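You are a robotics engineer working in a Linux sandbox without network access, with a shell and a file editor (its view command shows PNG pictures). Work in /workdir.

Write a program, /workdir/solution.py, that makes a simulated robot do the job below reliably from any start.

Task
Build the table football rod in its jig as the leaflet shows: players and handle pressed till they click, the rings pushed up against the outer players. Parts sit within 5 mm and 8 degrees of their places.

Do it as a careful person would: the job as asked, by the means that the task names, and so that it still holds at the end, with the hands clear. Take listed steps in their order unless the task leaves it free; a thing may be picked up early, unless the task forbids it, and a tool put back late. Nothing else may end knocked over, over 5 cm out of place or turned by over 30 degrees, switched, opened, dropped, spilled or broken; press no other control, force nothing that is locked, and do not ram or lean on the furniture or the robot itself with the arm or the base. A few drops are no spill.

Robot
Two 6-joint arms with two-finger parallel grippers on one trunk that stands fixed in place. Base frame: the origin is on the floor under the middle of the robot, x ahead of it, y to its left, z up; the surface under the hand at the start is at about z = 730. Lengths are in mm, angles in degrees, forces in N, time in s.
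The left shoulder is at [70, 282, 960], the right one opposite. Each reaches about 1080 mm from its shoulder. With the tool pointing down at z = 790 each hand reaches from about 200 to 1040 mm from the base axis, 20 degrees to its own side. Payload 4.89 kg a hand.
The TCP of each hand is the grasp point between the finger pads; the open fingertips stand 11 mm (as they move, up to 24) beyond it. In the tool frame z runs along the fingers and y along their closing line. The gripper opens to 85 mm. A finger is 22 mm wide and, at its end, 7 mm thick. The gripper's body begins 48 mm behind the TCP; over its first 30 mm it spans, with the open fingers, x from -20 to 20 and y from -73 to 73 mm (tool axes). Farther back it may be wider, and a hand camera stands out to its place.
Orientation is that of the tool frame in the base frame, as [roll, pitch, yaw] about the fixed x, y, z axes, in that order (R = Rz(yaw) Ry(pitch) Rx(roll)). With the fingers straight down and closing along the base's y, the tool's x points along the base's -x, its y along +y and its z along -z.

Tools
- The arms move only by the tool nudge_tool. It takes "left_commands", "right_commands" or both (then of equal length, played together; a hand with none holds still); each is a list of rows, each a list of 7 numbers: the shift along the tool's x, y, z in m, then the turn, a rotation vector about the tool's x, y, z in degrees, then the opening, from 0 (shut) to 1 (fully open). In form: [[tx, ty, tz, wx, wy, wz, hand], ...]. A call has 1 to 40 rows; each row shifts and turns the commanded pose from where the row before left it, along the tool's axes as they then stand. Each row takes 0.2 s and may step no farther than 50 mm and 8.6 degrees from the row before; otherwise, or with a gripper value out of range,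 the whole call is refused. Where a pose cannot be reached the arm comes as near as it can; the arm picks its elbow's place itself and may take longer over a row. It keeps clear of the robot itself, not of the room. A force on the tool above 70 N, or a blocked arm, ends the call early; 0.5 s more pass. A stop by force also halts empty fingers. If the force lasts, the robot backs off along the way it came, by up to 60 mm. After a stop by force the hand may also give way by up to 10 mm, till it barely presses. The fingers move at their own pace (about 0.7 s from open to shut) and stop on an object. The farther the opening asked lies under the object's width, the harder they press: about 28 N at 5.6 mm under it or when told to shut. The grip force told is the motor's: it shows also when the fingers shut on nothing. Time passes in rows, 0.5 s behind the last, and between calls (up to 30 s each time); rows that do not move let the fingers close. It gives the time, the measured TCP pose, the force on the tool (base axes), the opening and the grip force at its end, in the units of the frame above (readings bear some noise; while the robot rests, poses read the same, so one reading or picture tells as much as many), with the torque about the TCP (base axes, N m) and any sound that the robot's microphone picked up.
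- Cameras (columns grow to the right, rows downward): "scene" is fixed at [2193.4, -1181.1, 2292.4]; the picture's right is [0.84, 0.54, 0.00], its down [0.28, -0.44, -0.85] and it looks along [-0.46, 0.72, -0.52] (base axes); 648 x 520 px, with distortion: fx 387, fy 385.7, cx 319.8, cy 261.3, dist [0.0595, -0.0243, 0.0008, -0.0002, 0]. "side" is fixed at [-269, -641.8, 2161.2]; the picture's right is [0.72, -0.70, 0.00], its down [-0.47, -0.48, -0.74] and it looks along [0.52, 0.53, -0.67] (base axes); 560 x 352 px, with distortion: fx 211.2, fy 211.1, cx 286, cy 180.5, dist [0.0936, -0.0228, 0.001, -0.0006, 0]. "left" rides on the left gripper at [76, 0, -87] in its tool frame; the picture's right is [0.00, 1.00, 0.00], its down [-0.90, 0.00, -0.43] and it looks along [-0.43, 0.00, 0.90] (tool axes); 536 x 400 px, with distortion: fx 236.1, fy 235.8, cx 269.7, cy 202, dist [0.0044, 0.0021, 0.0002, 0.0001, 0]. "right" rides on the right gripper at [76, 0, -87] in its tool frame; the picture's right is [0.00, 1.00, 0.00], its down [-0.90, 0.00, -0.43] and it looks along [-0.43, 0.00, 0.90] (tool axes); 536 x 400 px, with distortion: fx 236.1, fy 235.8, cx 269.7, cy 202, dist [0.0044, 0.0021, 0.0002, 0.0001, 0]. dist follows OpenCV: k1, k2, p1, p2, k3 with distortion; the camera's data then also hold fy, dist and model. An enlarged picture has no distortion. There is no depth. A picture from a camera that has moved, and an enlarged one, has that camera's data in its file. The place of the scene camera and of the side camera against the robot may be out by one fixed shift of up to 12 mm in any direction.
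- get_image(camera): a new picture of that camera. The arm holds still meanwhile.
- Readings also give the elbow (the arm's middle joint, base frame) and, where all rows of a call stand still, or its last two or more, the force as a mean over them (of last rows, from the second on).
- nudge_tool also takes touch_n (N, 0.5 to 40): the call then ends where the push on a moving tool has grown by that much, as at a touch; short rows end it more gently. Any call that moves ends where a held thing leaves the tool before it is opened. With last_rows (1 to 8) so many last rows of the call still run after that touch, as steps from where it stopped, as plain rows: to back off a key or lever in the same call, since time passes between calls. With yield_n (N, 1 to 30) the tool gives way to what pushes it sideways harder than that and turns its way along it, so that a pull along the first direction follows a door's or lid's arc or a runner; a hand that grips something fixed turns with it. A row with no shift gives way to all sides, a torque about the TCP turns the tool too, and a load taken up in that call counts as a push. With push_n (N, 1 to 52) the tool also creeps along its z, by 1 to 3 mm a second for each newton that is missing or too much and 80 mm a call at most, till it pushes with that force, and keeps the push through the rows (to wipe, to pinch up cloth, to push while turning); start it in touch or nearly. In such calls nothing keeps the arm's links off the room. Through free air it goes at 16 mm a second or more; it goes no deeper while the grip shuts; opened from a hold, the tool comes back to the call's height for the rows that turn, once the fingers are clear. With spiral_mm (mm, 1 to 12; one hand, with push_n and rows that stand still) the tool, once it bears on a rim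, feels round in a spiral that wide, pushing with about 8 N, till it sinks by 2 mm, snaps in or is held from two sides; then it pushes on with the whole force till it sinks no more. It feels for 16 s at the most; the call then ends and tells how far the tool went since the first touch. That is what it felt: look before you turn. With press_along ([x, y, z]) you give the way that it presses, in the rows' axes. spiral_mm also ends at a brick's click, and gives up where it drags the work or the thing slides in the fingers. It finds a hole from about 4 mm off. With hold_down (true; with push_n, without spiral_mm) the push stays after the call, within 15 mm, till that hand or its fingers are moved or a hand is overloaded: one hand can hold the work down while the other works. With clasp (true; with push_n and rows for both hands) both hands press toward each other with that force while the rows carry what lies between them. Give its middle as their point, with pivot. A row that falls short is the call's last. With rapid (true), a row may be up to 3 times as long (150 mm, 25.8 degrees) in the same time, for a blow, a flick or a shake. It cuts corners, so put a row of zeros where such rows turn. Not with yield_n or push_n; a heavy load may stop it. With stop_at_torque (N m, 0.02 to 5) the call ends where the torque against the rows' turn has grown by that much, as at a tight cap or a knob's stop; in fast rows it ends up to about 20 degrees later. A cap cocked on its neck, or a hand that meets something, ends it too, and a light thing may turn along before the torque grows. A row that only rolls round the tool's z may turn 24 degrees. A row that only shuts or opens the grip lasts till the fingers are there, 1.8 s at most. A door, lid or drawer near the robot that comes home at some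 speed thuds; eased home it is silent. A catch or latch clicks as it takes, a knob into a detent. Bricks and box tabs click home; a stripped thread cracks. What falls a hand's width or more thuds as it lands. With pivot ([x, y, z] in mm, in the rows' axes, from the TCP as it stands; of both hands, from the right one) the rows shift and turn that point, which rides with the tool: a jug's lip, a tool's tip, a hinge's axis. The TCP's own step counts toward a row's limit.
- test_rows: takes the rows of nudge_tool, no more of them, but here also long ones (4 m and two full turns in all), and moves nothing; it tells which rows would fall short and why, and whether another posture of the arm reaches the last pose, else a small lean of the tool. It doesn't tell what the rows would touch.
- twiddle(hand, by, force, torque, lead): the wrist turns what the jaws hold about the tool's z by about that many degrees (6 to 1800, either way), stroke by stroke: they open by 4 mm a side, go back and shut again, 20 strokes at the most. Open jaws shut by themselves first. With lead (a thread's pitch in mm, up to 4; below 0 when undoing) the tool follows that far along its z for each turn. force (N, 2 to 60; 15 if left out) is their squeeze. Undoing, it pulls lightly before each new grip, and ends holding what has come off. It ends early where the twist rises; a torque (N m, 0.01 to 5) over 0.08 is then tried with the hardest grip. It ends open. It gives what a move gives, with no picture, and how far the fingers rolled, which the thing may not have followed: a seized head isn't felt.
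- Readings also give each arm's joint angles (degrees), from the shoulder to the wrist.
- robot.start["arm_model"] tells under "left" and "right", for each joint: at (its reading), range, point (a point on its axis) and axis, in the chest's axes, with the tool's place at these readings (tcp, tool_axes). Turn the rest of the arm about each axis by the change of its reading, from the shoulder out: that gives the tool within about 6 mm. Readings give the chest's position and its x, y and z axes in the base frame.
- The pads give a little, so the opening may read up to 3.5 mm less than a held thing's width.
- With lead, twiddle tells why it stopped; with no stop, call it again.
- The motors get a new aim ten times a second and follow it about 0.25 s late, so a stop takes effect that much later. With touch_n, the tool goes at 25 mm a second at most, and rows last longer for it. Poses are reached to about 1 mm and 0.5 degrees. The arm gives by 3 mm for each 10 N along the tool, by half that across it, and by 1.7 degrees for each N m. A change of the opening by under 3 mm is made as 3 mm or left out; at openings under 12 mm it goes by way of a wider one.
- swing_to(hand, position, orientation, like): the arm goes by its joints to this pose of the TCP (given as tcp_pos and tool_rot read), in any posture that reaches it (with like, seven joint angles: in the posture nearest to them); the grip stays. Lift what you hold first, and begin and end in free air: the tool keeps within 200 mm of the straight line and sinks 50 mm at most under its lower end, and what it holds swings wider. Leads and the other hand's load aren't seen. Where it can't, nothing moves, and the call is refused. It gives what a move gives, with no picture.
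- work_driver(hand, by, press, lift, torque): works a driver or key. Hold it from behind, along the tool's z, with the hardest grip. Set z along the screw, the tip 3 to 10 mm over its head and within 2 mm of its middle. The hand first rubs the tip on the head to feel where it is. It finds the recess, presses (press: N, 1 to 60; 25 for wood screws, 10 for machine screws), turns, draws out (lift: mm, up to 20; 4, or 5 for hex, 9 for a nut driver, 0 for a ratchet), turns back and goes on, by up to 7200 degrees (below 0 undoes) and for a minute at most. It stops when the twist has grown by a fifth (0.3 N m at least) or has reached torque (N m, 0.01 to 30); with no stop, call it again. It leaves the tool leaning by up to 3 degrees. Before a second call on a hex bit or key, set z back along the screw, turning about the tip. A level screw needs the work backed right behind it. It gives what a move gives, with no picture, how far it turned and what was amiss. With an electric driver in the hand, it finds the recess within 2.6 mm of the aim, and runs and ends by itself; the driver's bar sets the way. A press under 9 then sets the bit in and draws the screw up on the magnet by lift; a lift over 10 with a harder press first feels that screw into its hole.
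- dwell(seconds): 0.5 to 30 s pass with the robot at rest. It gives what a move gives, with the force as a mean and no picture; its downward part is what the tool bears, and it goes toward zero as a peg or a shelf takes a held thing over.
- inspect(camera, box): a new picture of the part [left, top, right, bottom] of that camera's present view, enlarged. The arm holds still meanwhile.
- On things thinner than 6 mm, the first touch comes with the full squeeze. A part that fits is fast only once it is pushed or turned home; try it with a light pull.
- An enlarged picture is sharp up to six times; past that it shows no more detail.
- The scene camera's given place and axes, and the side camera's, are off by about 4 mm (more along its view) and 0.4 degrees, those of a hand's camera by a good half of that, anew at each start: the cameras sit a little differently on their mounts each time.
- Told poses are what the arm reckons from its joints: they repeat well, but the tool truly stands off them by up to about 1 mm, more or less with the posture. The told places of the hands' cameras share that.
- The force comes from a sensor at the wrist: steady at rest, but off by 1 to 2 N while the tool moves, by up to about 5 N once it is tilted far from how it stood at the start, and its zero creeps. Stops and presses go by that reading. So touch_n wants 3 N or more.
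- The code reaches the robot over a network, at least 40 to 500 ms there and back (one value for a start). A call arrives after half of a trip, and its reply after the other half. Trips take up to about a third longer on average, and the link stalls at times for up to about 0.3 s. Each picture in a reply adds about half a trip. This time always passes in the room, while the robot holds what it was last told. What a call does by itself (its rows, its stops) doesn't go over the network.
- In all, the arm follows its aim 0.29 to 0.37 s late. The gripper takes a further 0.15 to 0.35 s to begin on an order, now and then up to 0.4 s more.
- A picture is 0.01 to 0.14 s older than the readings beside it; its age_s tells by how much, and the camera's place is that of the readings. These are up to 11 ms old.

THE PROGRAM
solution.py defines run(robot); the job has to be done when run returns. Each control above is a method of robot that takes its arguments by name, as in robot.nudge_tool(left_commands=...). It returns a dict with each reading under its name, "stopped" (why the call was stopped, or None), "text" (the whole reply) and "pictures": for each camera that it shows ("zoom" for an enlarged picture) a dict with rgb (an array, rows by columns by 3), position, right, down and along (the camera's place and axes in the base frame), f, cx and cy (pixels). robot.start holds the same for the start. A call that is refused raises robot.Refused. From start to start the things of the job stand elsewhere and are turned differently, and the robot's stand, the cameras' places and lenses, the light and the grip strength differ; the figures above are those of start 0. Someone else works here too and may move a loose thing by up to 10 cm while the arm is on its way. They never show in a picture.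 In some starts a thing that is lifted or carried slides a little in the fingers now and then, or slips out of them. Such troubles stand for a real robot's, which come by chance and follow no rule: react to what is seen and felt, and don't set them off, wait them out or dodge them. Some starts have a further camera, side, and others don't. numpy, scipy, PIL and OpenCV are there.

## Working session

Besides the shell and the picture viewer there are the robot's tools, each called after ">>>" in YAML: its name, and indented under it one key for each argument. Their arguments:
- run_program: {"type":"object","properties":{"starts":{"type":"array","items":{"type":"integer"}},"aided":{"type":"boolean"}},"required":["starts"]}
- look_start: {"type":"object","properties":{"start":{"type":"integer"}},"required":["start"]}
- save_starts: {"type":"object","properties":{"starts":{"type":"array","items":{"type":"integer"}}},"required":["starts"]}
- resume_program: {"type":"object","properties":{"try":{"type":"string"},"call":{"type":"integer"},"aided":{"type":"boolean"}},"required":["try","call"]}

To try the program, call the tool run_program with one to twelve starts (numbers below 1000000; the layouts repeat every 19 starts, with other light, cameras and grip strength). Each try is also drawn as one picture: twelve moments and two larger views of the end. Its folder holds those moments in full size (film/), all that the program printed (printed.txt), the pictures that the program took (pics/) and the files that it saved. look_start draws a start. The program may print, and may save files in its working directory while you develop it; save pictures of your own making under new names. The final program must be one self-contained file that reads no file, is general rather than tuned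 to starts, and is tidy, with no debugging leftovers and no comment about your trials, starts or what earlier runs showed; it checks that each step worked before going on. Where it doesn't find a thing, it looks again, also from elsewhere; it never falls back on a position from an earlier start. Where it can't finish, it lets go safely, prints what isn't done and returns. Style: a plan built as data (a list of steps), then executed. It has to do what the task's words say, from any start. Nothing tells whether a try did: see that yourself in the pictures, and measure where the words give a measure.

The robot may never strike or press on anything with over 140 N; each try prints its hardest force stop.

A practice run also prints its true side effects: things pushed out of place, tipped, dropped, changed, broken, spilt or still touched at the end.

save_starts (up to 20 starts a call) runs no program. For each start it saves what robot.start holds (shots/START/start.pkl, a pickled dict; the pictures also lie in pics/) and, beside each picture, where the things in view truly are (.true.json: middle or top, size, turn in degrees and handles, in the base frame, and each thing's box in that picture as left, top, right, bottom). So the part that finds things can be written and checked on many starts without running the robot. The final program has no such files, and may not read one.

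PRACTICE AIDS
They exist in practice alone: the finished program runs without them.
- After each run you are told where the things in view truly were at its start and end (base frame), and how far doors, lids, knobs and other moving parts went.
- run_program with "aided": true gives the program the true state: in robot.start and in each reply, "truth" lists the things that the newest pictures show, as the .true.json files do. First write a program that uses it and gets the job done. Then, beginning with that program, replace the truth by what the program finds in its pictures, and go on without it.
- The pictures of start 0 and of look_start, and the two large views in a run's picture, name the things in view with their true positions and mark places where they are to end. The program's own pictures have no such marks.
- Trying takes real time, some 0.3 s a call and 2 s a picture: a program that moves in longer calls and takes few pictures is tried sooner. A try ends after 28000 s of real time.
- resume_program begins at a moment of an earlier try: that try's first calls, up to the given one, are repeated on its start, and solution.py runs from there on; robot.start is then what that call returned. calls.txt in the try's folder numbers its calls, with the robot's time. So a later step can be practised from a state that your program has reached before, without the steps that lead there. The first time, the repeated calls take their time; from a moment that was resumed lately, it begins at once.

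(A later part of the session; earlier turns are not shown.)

```bash
cd /workdir && ls && wc -l src/*.py && cat src/p6_job.py
```

```text
bak
brief.sh
build.sh
bundle.py
cal.pkl
cases.pkl
cases.py
coldev.py
core.py
dev.py
dimfit.py
edit.py
exp1.py
exp2.py
exp3.py
final.sh
fit3.pkl
fit3.py
fit4.pkl
fit4.py
fit5.py
fit6.py
fitjig.py
fitparts.py
fitparts2.py
fitshell.py
jigpar.pkl
lay.py
lib0.py
lib1.py
mapdev.py
mont.py
off.py
pics
res.py
rp.py
runs
seats.pkl
shots
solution.py
src
stage1.py
start0
t1.py
t10.py
t11.py
t12.py
t13.py
t14.py
t15.py
t16.py
t17.py
t18.py
t19.py
t2.py
t20.py
t21.py
t22.py
t23.py
t24.py
t25.py
t26.py
t27.py
t28.py
t29.py
t3.py
t30.py
t31.py
t32.py
t4.py
t5.py
t6.py
t7.py
t8.py
t9.py
v
vis.py
  166 src/dbg.py
  173 src/old_rest.py
   94 src/p0_pose.py
  188 src/p1_shape.py
  172 src/p2_picture.py
  130 src/p3_sight.py
  238 src/p4_parts.py
  155 src/p5_arm.py
  516 src/p6_job.py
   62 src/p7_plan.py
   58 src/x_arm0.py
 1952 total
# ------------------------------------------------------------------ the job

ALOFT, HIGH = TABLE + 104, TABLE + 310    # for carrying, and for looking over the table
LANE = 120.0                              # up to this x of the jig the hand can turn clear of the leaflet
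VIEWS = ({"right": ((450, -520), (730, -520), (730, -130), (450, -130)), "left": ((730, 260), (450, 260))},
         {"right": ((420, -330), (600, -600), (760, -330), (600, -60)), "left": ((600, 400), (760, 90), (420, 90))})
JIG_VIEWS = (((10, 0, 160), 0, 0), ((0, 40, 150), 90, 0), ((0, 0, 110), 0, 35), ((0, -40, 150), -90, 0))
NEST_TRIES = ((0, 0), (0, 0), (0.5, 0), (0, -0.5), (0, 0.5), (-0.6, 0), (0.7, -0.7), (0.7, 0.7), (-1.2, 0), (1.4, 0))
BORE_TRIES = ((0, 0), (0, 1.5), (0, -1.5), (1, 0), (-1, 0), (0, 3), (0, -3), *product((1, -1), (2, -2)), (0, 4.5))
WAYS_OUT = [(0, 0), *(level((0, 0, 0), yaw)[:2, 0] * far for far in (35, 70, 110) for yaw in range(0, 360, 45))]
SURE = 0.55                               # the support from which a match counts


def aloft(pose):
    return raised(pose, max(0, ALOFT - pose[2, 3]))


class Job:
    def __init__(self, robot):
        self.last_seen = {}                    # for each kind, where to look first if one is missing
        self.arms = {side: Arm(robot, side, self.last_seen) for side in ("left", "right")}
        self.out = list(self.arms.values())    # the arms that are not parked
        self.fixed, self.built, self.loose = [], [], []
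        self.surveys, self.misses, self.ground = 0, 0, None

    # ---------------------------------------------------------- what is where

    @property
    def jig(self):
        return self.fixed[0].pose

    @property
    def known(self):
        return self.fixed + self.built + self.loose

    def hiders(self, arm, but=None):
        return [thing for thing in self.fixed[:1] + self.built + arm.held() if thing is not but]

    def placed(self, kind, place):
        """The part that has been built in at a place, or None."""
        return next((t for t in self.built if t.kind is kind and distance(t.pose, self.jig @ place) < 150), None)

    def forget(self, thing):
        (self.built if thing in self.built else self.loose).remove(thing)
        self.last_seen[thing.kind] = thing.pose

    # ---------------------------------------------------------- getting about

    def in_lane(self, pose):
        return frame((min(0, self.jig[0, 3] + LANE - pose[0, 3]), 0, 0)) @ pose if self.fixed else pose

    def route(self, start, goal):
        up, over = aloft(start), aloft(goal)
        if distance(up, over) < 50 and np.linalg.norm(turn_of(inverse(up) @ over)) < 20:
            return [up, over, goal]
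        return [up, self.in_lane(up), self.in_lane(over), over, goal]

    def park(self, arm):
        if arm in self.out:
            up = aloft(arm.pose) if self.fixed else raised(arm.pose, max(0, HIGH - arm.pose[2, 3]))
            arm.go(up, self.in_lane(up), tool_pose((400, 560 * arm.outward, HIGH), 0, 15), within=8)
            self.out.remove(arm)

    def other(self, arm):
        return self.arms["left" if arm.side == "right" else "right"]

    def travel(self, arm, goal, within=1.3):
        self.park(self.other(arm))
        self.out = [arm]
        arm.go(*self.route(arm.pose, goal), within=within)

    def nearest_arms(self, *poses):
        return sorted(self.arms.values(), key=lambda arm: max(map(arm.reach, poses)) - 60 * (arm in self.out))

    def arm_for(self, start, *poses):
        """The arm that can travel to `start` and go on through the poses, or None."""
        for arm in self.nearest_arms(start, *poses):
            if max(map(arm.reach, [start, *poses])) < 1000:
                self.park(self.other(arm))
                if arm.can_reach([*self.route(arm.pose, start), *poses]):
                    return arm
        return None

    # ---------------------------------------------------------- looking

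    def look_over_table(self):
        pictures = {"left": [], "right": []}
        for side, views in VIEWS[self.surveys % len(VIEWS)].items():
            arm = self.arms[side]
            self.park(arm)
            self.park(self.other(arm))
            self.out, arm.opening = [arm], 85
            for x, y in views:
                arm.go(tool_pose((x, y, HIGH), 0, 15), within=8)
                pictures[side].append(arm.look())
        self.surveys += 1
        return pictures["right"] + pictures["left"]

    @staticmethod
    def find_jig(pictures):
        view = TopView(pictures, TABLE + 14)
        for _, spot in view.spot(JIG.looks, np.arange(-30, 31, 2), 0.77, view.table()):
            right = [picture for picture in pictures if picture.mount is pictures[0].mount]
            return locate(right, JIG, raised(spot, -14), (5, 5, 0, 0, 0, 1))[0]
        raise Trouble("the jig is not to be seen")

    def calibrate(self, arm, jig):
        """Finds the jig and the camera's mount together, from views with the tool turned different ways."""
        pictures, matches = [], []
        for (x, y, z), yaw, tilt in JIG_VIEWS:
            self.travel(arm, jig @ tool_pose((x, y + 100 * arm.outward, z), yaw, tilt), within=8)
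            pictures.append(arm.look())
        for shift in product((0, -5, 5), (0, -6, 6), (0,)):
            arm.mount[:] = np.eye(4)
            match = locate(pictures, JIG, jig @ frame(shift), (2.5, 2.5, 2.5, 0.1, 0.1, 0.5),
                           loose_mount=(2.5, 2.5, 2.5, 0.4, 0.4, 0.4))
            matches.append((*match, arm.mount.copy()))
        jig, _, arm.mount[:] = max(matches, key=lambda match: match[1])
        board = jig @ frame((0, 95 * arm.outward, 0)) @ grip_pose((15, BOARD, 0))
        arm.opening = 0
        self.travel(arm, raised(board, 14))
        if not arm.feel(raised(board, -6), force=4):
            raise Trouble("the jig is not to be felt")
        note("felt", arm.pose[2, 3] - board[2, 3])
        jig = raised(jig, arm.pose[2, 3] - board[2, 3])
        for _ in range(2):
            jig, support = locate(pictures, JIG, jig, (1, 1, 0, 0.05, 0.05, 0.2),
                                  loose_mount=(1, 1, 1, 0.15, 0.15, 0.15))
        note("calibrate", arm.side, jig, support, arm.mount)
        if support < 0.5:
            arm.mount[:] = np.eye(4)
            raise Trouble("the jig is not made out")
        arm.jig = jig
        return pictures

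    def survey(self, *_):
        """Finds all the loose parts anew, and the first time the jig and the leaflet."""
        pictures = self.look_over_table()
        if not all(arm.jig is not None for arm in self.arms.values()):
            self.fixed = [Thing(JIG, self.find_jig(pictures))]
            for arm in self.arms.values():
                pictures += self.calibrate(arm, self.jig)
                self.fixed[0].pose = arm.jig
        self.ground = TopView(pictures, self.jig[2, 3])
        within = self.ground.table()
        if missing(LEAFLET, self.fixed):
            spots = self.ground.spot(LEAFLET.looks, np.arange(-20, 21), 0.77, within)
            self.fixed += [Thing(LEAFLET, pose) for _, pose in spots[:1]]
        self.loose = find_parts(pictures, self.jig[2, 3], within, self.fixed + self.built)
        self.loose.sort(key=lambda thing: -thing.pose[1, 3])
        note("survey", *[item for thing in self.fixed + self.loose for item in ("\n   ", thing.kind.name, thing.pose)])

    def search(self, kind):
        """Looks for a missing part where it was last seen, then wherever its colours show."""
        if missing(kind, self.known) and kind in self.last_seen:
            self.examine(kind, self.last_seen.pop(kind))
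        if missing(kind, self.known):
            pictures = self.look_over_table()
            within = TopView(pictures, self.jig[2, 3]).table()
            for picture in pictures:
                picture.fade([thing for thing in self.known if thing.kind is not JIG], 0)
            views = [TopView(pictures, self.jig[2, 3] + height) for height in (12, 30, 48)]
            for spot in stray_spots(kind, views, within)[:4]:
                if missing(kind, self.known):
                    self.examine(kind, spot)

    def examine(self, kind, near, again=True):
        """Looks at a spot from three sides and tells whether the part lies there, or hangs on the rod."""
        spot, aside = level((*near[:2, 3], self.jig[2, 3] + 20), yaw_of(near)), 200 if kind is ROD else 75
        views = [self.in_lane(tool_pose(spot[:3, 3] + (-10, y, 110), 0, tilt))
                 for y, tilt in ((aside, 0), (0, 35), (-aside, 0))]
        arm, pictures = self.arm_for(*views), []
        if not arm:
            return False
        arm.opening = 0 if kind is ROD else 85    # open fingers would hide the rod's ends
        for view in views:
            self.travel(arm, view, within=8)
            pictures.append(arm.look() if kind is ROD else arm.look(spot[:3, 3], 120))
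        pose, support = make_out(kind, pictures, spot, self.known)
        note("examine", kind.name, spot, "->", pose, support)
        off_centre = support > 0.3 and np.linalg.norm((pose - spot)[:2, 3]) > 40
        if again and off_centre and self.examine(kind, pose, again=False):
            return True
        if support > SURE:
            on_axis = np.linalg.norm((inverse(self.jig @ ROD_PLACE) @ pose)[1:3, 3]) < 5
            threaded = kind in (*RINGS, HANDLE) and on_axis
            if threaded:
                y = (inverse(self.jig) @ pose)[1, 3]
                pose = self.jig @ on_rod(y)
            (self.built if threaded else self.loose).insert(0, Thing(kind, pose))
        return support > SURE

    def find_load(self, arm, pictures):
        """Measures how the load sits in the fingers."""
        kind = arm.load.kind
        squashed = np.diag([1, arm.width / kind.grips[0][2] if kind.squeeze else 1, 1, 1])
        pitch = 0.2 if kind is ROD else 0.4
        tight = np.array([1.5, 0.6, 0.5 if kind.radius else 0.3, 0, pitch, pitch])
        wide = tight * (4, 1, 14, 0, 12, 1) + ((0, 0.4, 0, 7, 0, 0) if kind in SHELLS else 0)
        matches = [locate(pictures, kind, arm.pose @ arm.load.pose @ squashed, loose, self.built)
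                   for loose in (tight, wide)]
        pose, support = matches[1] if matches[1][1] > matches[0][1] + 0.08 else matches[0]
        load = inverse(arm.pose) @ pose @ inverse(squashed)
        note("load", kind.name, inverse(arm.load.pose) @ load, matches[0][1], "wide", inverse(arm.pose @ arm.load.pose) @ matches[1][0] @ inverse(squashed), matches[1][1])
        if support > 0.35:
            arm.load.pose = frame(load[:3, 3], turn_of(load))

    # ---------------------------------------------------------- taking and leaving

    def hand_fits(self, tool, width):
        """Whether the open hand gets from the lane to a pose without touching anything."""
        hand, near = hand_points(width + 10), backed(tool, 32)
        return (carry(tool, hand)[:, 2].min() > self.jig[2, 3]
                and clear(hand, [tool, near, aloft(near), self.in_lane(aloft(near))], self.known))

    def way_out(self, kind, tool, hold):
        """The way on which a part is lifted, sideways at first if it lies under something; None if there is none."""
        body = carry(inverse(hold.tool), kind.shape.points())
        body = body[~blocked(carry(tool, body), carry(tool, body), self.known)]    # all but where it rests on things
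        both = np.vstack([body, hand_points(hold.width + 10)])
        lift = max(ALOFT - tool[2, 3], TABLE + 70 - carry(tool, body)[:, 2].min(), 20)
        for rise, (x, y) in product((4, 0), WAYS_OUT):
            up, out, top = raised(tool, rise), frame((x, y, rise)) @ tool, frame((x, y, lift)) @ tool
            legs = [up, out] if x or y else [], [raised(out, 2 * rise), top, self.in_lane(top)]
            if all(clear(both, leg, self.known) for leg in legs):
                return [tool, up, out, top]
        return None

    def plan_grasp(self, thing, place):
        """The arm, the hold and the way out with which a part can be taken; after misses, less plain ones."""
        kind, target, skip = thing.kind, self.jig @ place, (0, 0, 2, 6)[self.misses % 4]
        grasps = ((tool, hold) for tool, hold in ways_to_take(thing, target) if self.hand_fits(tool, hold.width))
        for tool, hold in islice(grasps, skip, skip + 24):
            way = self.way_out(kind, tool, hold)
            if way:
                goal = target @ hold.tool
                entry = goal if kind.length > 100 else target @ frame((90, 0, 0)) @ hold.tool
                onward = [*self.route(way[-1], entry), goal] if hold.direct else []
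                arm = self.arm_for(backed(tool, 32), *way, *onward)
                if arm:
                    return arm, hold, way
        self.misses += 1
        raise Trouble(f"the {kind.name} lies where no hand can take it")

    def take(self, thing, place):
        """Picks a part up after a look from above and a close one. Gives the arm, None if it's gone, and the hold."""
        kind = thing.kind
        self.forget(thing)
        for height, doubts in ((48, (5, 2, 5)), (0, (2, 1.5, 2)), (0, None)):
            on_table = kind in SHELLS and thing.pose[2, 2] > 0.999 and abs(thing.pose[2, 3] - self.jig[2, 3]) < 4
            if on_table:
                thing.pose = level((*thing.pose[:2, 3], self.jig[2, 3]), yaw_of(thing.pose))
            arm, hold, way = self.plan_grasp(thing, place)
            arm.opening, stop = hold.width + 10, raised(backed(way[0], 32), height)
            if doubts or distance(arm.pose, stop) > 8:
                self.travel(arm, stop)
            if doubts:
                picture = arm.look(thing.pose[:3, 3], 100 if kind.length > 50 else 50)
                along, up, yaw = doubts
                loose = lying(thing.pose, along, up * (0.05 if on_table else 1), yaw * (0.15 if kind is ROD else 1))
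                turns = (0, 180) if kind is HANDLE else (0,)
                pose, support = best_turn([picture], kind, thing.pose, turns, loose, self.hiders(arm))
                note("look", kind.name, inverse(thing.pose) @ pose, support)
                if support < SURE:
                    return None, hold
                thing.pose = pose
        self.misses += 1
        arm.go(backed(way[0], 30))
        arm.grasp(kind, way[0], hold)
        arm.way, self.misses = way, 0
        arm.go(*way[1:], within=8)
        return arm, hold

    def put_down(self, arm):
        self.travel(arm, arm.way[-1])
        arm.feel(*arm.way[-2:0:-1], raised(arm.way[0], -5), force=4, step=4)
        arm.release()
        arm.go(backed(arm.pose, 32), within=8)

    def hand_over(self, giver):
        """Passes a shell that is upside down to the other hand, which takes it from its other face."""
        def stance(arm, y, tilt):
            return tool_pose((400, y * arm.outward, TABLE + 250), 90 * arm.outward, tilt)

        taker, kind = self.other(giver), giver.load.kind
        fingertips = carry(inverse(giver.load.pose), (0, 0, fingertip(giver.width)))
        grip = CHEST if fingertips[0] < 0 else HIPS
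        self.travel(giver, stance(giver, 120, 0), within=8)
        self.out, taker.opening = [giver, taker], grip[2] + 10
        try:
            taker.go(stance(taker, 220, 0), within=8)
            giver.go(stance(giver, 20, 75))
            shell = giver.held()[0].pose
            choices = [Hold(grip_pose(grip, flip, tilt), grip[2], 0) for flip in (0, 180) for tilt in (0, -15, -30)]
            hold = min(choices, key=lambda h: np.linalg.norm(turn_of(inverse(shell @ h.tool) @ stance(taker, 0, 75))))
            taker.go(backed(shell @ hold.tool, 45))
            fingers = Thing(Kind("gripper", gripper_shape(giver.width)), giver.pose)
            found, support = locate([taker.look(shell[:3, 3], 100)], kind, shell, (2.5, 2, 1.5, 0, 2, 1), [fingers])
            note("hand over", inverse(shell) @ found, support, "hold", hold.tool)
            tool = (found if support > 0.4 else shell) @ hold.tool
            taker.go(backed(tool, 25))
            taker.grasp(kind, tool, hold)
            taker.way = []
            giver.release()
        finally:
            for arm in sorted(self.out, key=lambda arm: arm.load is not None):
                arm.go(backed(arm.pose, 50), stance(arm, 220, 0), within=8)
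        return taker

    def free_way(self, arm):
        """The way down to a free part of the table for a shell, face up or leaning so that it falls face up."""
        kind, load = arm.load.kind, arm.load.pose
        spots = sorted(product(np.arange(340, self.jig[0, 3] + 60, 40), np.arange(-520, 521, 40)),
                       key=lambda spot: np.linalg.norm(spot - np.array([450, 330 * arm.outward])))
        for spot in spots:
            area = np.c_[patch((-85, 85), (-85, 85), (13, 13)) + spot, np.full(169, self.jig[2, 3])]
            if (self.ground.at("green", area) > 0.5).mean() < 0.8 or blocked(area + (0, 0, 60), area, self.known).any():
                continue
            for roll, yaw in product((0, 55, -55), (0, 180, 90, -90)):
                pose = level((*spot, self.jig[2, 3] + (18 if roll else 7)), yaw) @ kind.rolled(roll)
                tool = pose @ inverse(load)
                if tool[2, 2] < -0.7 and abs(yaw_of(tool)) < 100 and self.hand_fits(tool, 34) \
                        and arm.can_reach(self.route(arm.pose, tool)):
                    return [tool, raised(tool, 25)]
        raise Trouble(f"there is no room for the {kind.name}")

    def fetch(self, kind, place):
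        """Gives the arm that has picked up a part for a place, or None if the place is filled already."""
        for _ in range(8):
            if not self.placed(kind, place):
                self.search(kind)
            if self.placed(kind, place):
                return None
            if missing(kind, self.loose) == kind.count:
                self.survey()
            things = [thing for thing in self.loose if thing.kind is kind]
            if not things:
                break
            arm, hold = self.take(things[self.misses % len(things)], place)
            if arm and hold.direct:
                return arm
            if arm:
                arm = self.hand_over(arm) if hold.tool[2, 2] > 0.5 else arm
                self.park(self.other(arm))
                arm.way = self.free_way(arm)
                self.put_down(arm)
        raise Trouble(f"no {kind.name} is to be had")

    # ---------------------------------------------------------- the steps

    def lay(self, kind, place):
        """Lowers a shell or the rod into its place, trying a little to each side till it sinks in."""
        arm = self.fetch(kind, place)
        if not arm:
            return
        for dx, dy in NEST_TRIES:
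            target = self.aim_at(arm, kind, place)
            tool = target @ frame((dy, dx, 0) if kind is ROD else (dx, dy, 0)) @ inverse(arm.load.pose)
            arm.go(raised(tool, 24), raised(tool, 16))
            arm.go(raised(tool, 9))
            arm.feel(raised(tool, -3), force=4)
            note("seat", inverse(tool) @ arm.pose, arm.force)
            if arm.pose[2, 3] - tool[2, 3] < (2.5 if kind is FRONT else 2):    # a front shell rests on the pegs
                break
        else:
            raise Trouble(f"the {kind.name} does not sink into its place")
        arm.release()
        arm.go(raised(arm.pose, 45))
        loose = (1.5, 1.5, 1.5, 0, *((0.15, 0.15) if kind is ROD else (1.5, 1)))
        picture = arm.look() if kind is ROD else arm.look(target[:3, 3], 100)
        pose, support = identify([picture], kind, target, loose, self.hiders(arm))
        miss = inverse(target) @ pose
        note("confirm", kind.name, miss, support)
        if support < 0.4 or np.linalg.norm(miss[:3, 3]) > 3 or np.linalg.norm(turn_of(miss)) > 2.5:
            raise Trouble(f"the {kind.name} does not lie in its place")
        self.built.append(Thing(kind, pose))

    def aim_at(self, arm, kind, place):
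        """Holds the load over its place and measures both. Gives where the load has to go."""
        target, aside = arm.jig @ place, -np.copysign(42, place[1, 3]) * (kind is FRONT)
        self.travel(arm, target @ frame((0, aside, 24)) @ inverse(arm.load.pose))
        pictures = [arm.look(), arm.look(carry(target, (-15, aside / 2, 10)), 80)]
        self.find_load(arm, pictures)
        if kind is FRONT:
            found, support = locate(pictures, BACK, raised(target, PEDESTAL - AXIS), (1, 0.8, 0.3, 0, 0, 0.5),
                                    self.hiders(arm, but=self.placed(BACK, place)))
            found = raised(found, AXIS - PEDESTAL)
        else:
            found, support = locate(pictures, JIG, arm.jig, (0.5, 0.5, 0.2, 0, 0, 0.05), self.hiders(arm)[1:])
            found = found @ place
        note("target", inverse(target) @ found, support)
        return found if support > 0.4 else target

    def press(self, kind, place):
        """Presses a front shell down with the shut fingers till it clicks."""
        self.lay(kind, place)
        arm = self.nearest_arms(self.jig @ place)[0]
        tool = arm.jig @ place @ grip_pose((13, 14, 0))
        self.travel(arm, raised(tool, 20))
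        arm.grip(0)
        if not arm.feel(raised(tool, -4), force=4, step=3) or arm.pose[2, 3] - tool[2, 3] > 2.5:
            self.forget(self.placed(kind, place))
            raise Trouble(f"the {kind.name} does not sit on its pegs")
        note("press from", arm.pose[2, 3] - tool[2, 3])
        clicked = arm.press(-arm.jig[:3, 2])
        note("press", clicked, arm.pose[2, 3] - tool[2, 3])
        arm.go(raised(tool, 20))
        if not clicked:
            raise Trouble(f"the {kind.name} did not click")

    def thread(self, kind, place):
        """Slips a ring or the handle over the rod's end and slides it up to what is there."""
        arm = self.fetch(kind, place)
        if not arm:
            return
        to_end = level((0, 0, 0), yaw_of(place) - yaw_of(ROD_PLACE)) @ frame(((ROD.length + kind.length) / 2, 0, 0))
        entry, mouth = arm.jig @ ROD_PLACE @ to_end, ((15 if kind is HANDLE else 5) - kind.length / 2, 0, 0)

        def tool(inward, dy=0, dz=0):
            return entry @ frame((-inward, dy, dz)) @ inverse(arm.load.pose)

        def depth():
            return -(inverse(entry) @ arm.held()[0].pose)[0, 3]

        self.travel(arm, tool(-12))
        for dy, dz in BORE_TRIES:
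            pictures = [arm.look(carry(entry, mouth), 48)]
            self.find_load(arm, pictures)
            rod, _ = locate(pictures, ROD, arm.jig @ ROD_PLACE, (2, 0.8, 0.2, 0, 0, 0),
                            self.hiders(arm, but=self.placed(ROD, ROD_PLACE)))
            note("rod", inverse(arm.jig @ ROD_PLACE) @ rod, _)
            entry = rod @ to_end
            arm.go(tool(-4, dy, dz))
            arm.feel(tool(12, dy, dz))
            note("enter", dy, dz, inverse(tool(0)) @ arm.pose, arm.force)
            if kind.squeeze:
                self.find_load(arm, [arm.look(carry(entry, mouth), 48)])
            if depth() > 7:
                self.slide(arm, entry[:3, 0], place)
            if depth() > 20:
                break
            arm.go(frame(entry[:3, 0] * (depth() + 12)) @ arm.aim)
        else:
            raise Trouble(f"the {kind.name} does not go onto the rod")
        self.built.append(arm.held()[0])
        arm.release()
        self.gap(arm, self.built[-1], place)

    @staticmethod
    def slide(arm, outward, place):
        """Slides the load along the rod to its place, or as far as it goes lightly."""
        rest = (inverse(arm.held()[0].pose) @ arm.jig @ place)[0, 3]
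        home = frame(outward * (rest + 0.5) - (0, 0, 0.4)) @ arm.aim
        for _ in range(3):
            arm.feel(home, step=4)
            note("slide", inverse(home) @ arm.pose, arm.force)
            if distance(arm.pose, home) < 4:
                break

    def gap(self, arm, thing, place):
        """How far a part on the rod stands out beyond its place, reckoned from the outer player."""
        kind, nest = thing.kind, level((0, np.copysign(NESTS[0], place[1, 3]), AXIS))
        self.travel(arm, raised(thing.pose @ grip_pose(kind.grips[0]), 45))
        picture = arm.look()
        pose, support = identify([picture], kind, thing.pose, (4, 0.8, 0.5, 0, 0, 0.5), self.hiders(arm, but=thing))
        if support < 0.35:
            self.forget(thing)
            raise Trouble(f"the {kind.name} is not made out on the rod")
        thing.pose = pose
        player, sure = locate([picture], FRONT, arm.jig @ nest, (1, 1, 0.3, 0, 0, 0.5),
                              self.hiders(arm, but=self.placed(FRONT, nest)))
        jig = frame(player[:3, 3] - (arm.jig @ nest)[:3, 3]) @ arm.jig if sure > SURE else arm.jig
        note("gap", kind.name, inverse(jig @ place) @ pose, support, sure)
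        return (inverse(jig @ place) @ pose)[0, 3]

    def push_up(self, kind, place):
        """Pushes the outermost ring till the rings lie against the player, or the handle till it clicks."""
        self.thread(kind, place)
        thing = self.placed(kind, place)
        arm = self.nearest_arms(thing.pose)[0]
        behind = {BUFFER: (30, -6, 19), HANDLE: (66, -6, 0)}.get(kind)
        arm.opening = behind[2] if behind else kind.grips[0][2] + 10
        gap = self.gap(arm, thing, place)
        if gap < 1.2 and kind is not HANDLE:
            return
        middle = arm.jig @ place
        middle[:3, 3] = thing.pose[:3, 3]
        tool, inward = middle @ grip_pose(behind or kind.grips[0]), -middle[:3, 0]
        arm.go(raised(tool, 40))
        arm.close_in(tool, kind)
        if not behind:
            arm.grip(0)
        arm.feel(frame(inward * (gap + {BUFFER: 5.5, HANDLE: 8}.get(kind, 0.5))) @ tool)
        note("pushed", inverse(tool) @ arm.pose)
        clicked = kind is HANDLE and arm.press(inward)
        note("pressed", inverse(tool) @ arm.pose)
        thing.pose = frame(inward * gap) @ thing.pose
        if behind:
            arm.go(frame(-3 * inward) @ arm.aim)
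        else:
            arm.release()
        if kind is HANDLE and not clicked:
            raise Trouble("the handle did not click")
        if abs(self.gap(arm, thing, place)) > (4 if kind is HANDLE else 2):
            raise Trouble(f"the {kind.name} is not yet home")

    def recover(self):
        """Puts back what is held and lifts the hands."""
        for arm in list(self.out):
            if arm.load:
                arm.way = arm.way or self.free_way(arm)
                self.put_down(arm)
            arm.grip(arm.opening)
            arm.go(aloft(arm.pose), within=8)
```

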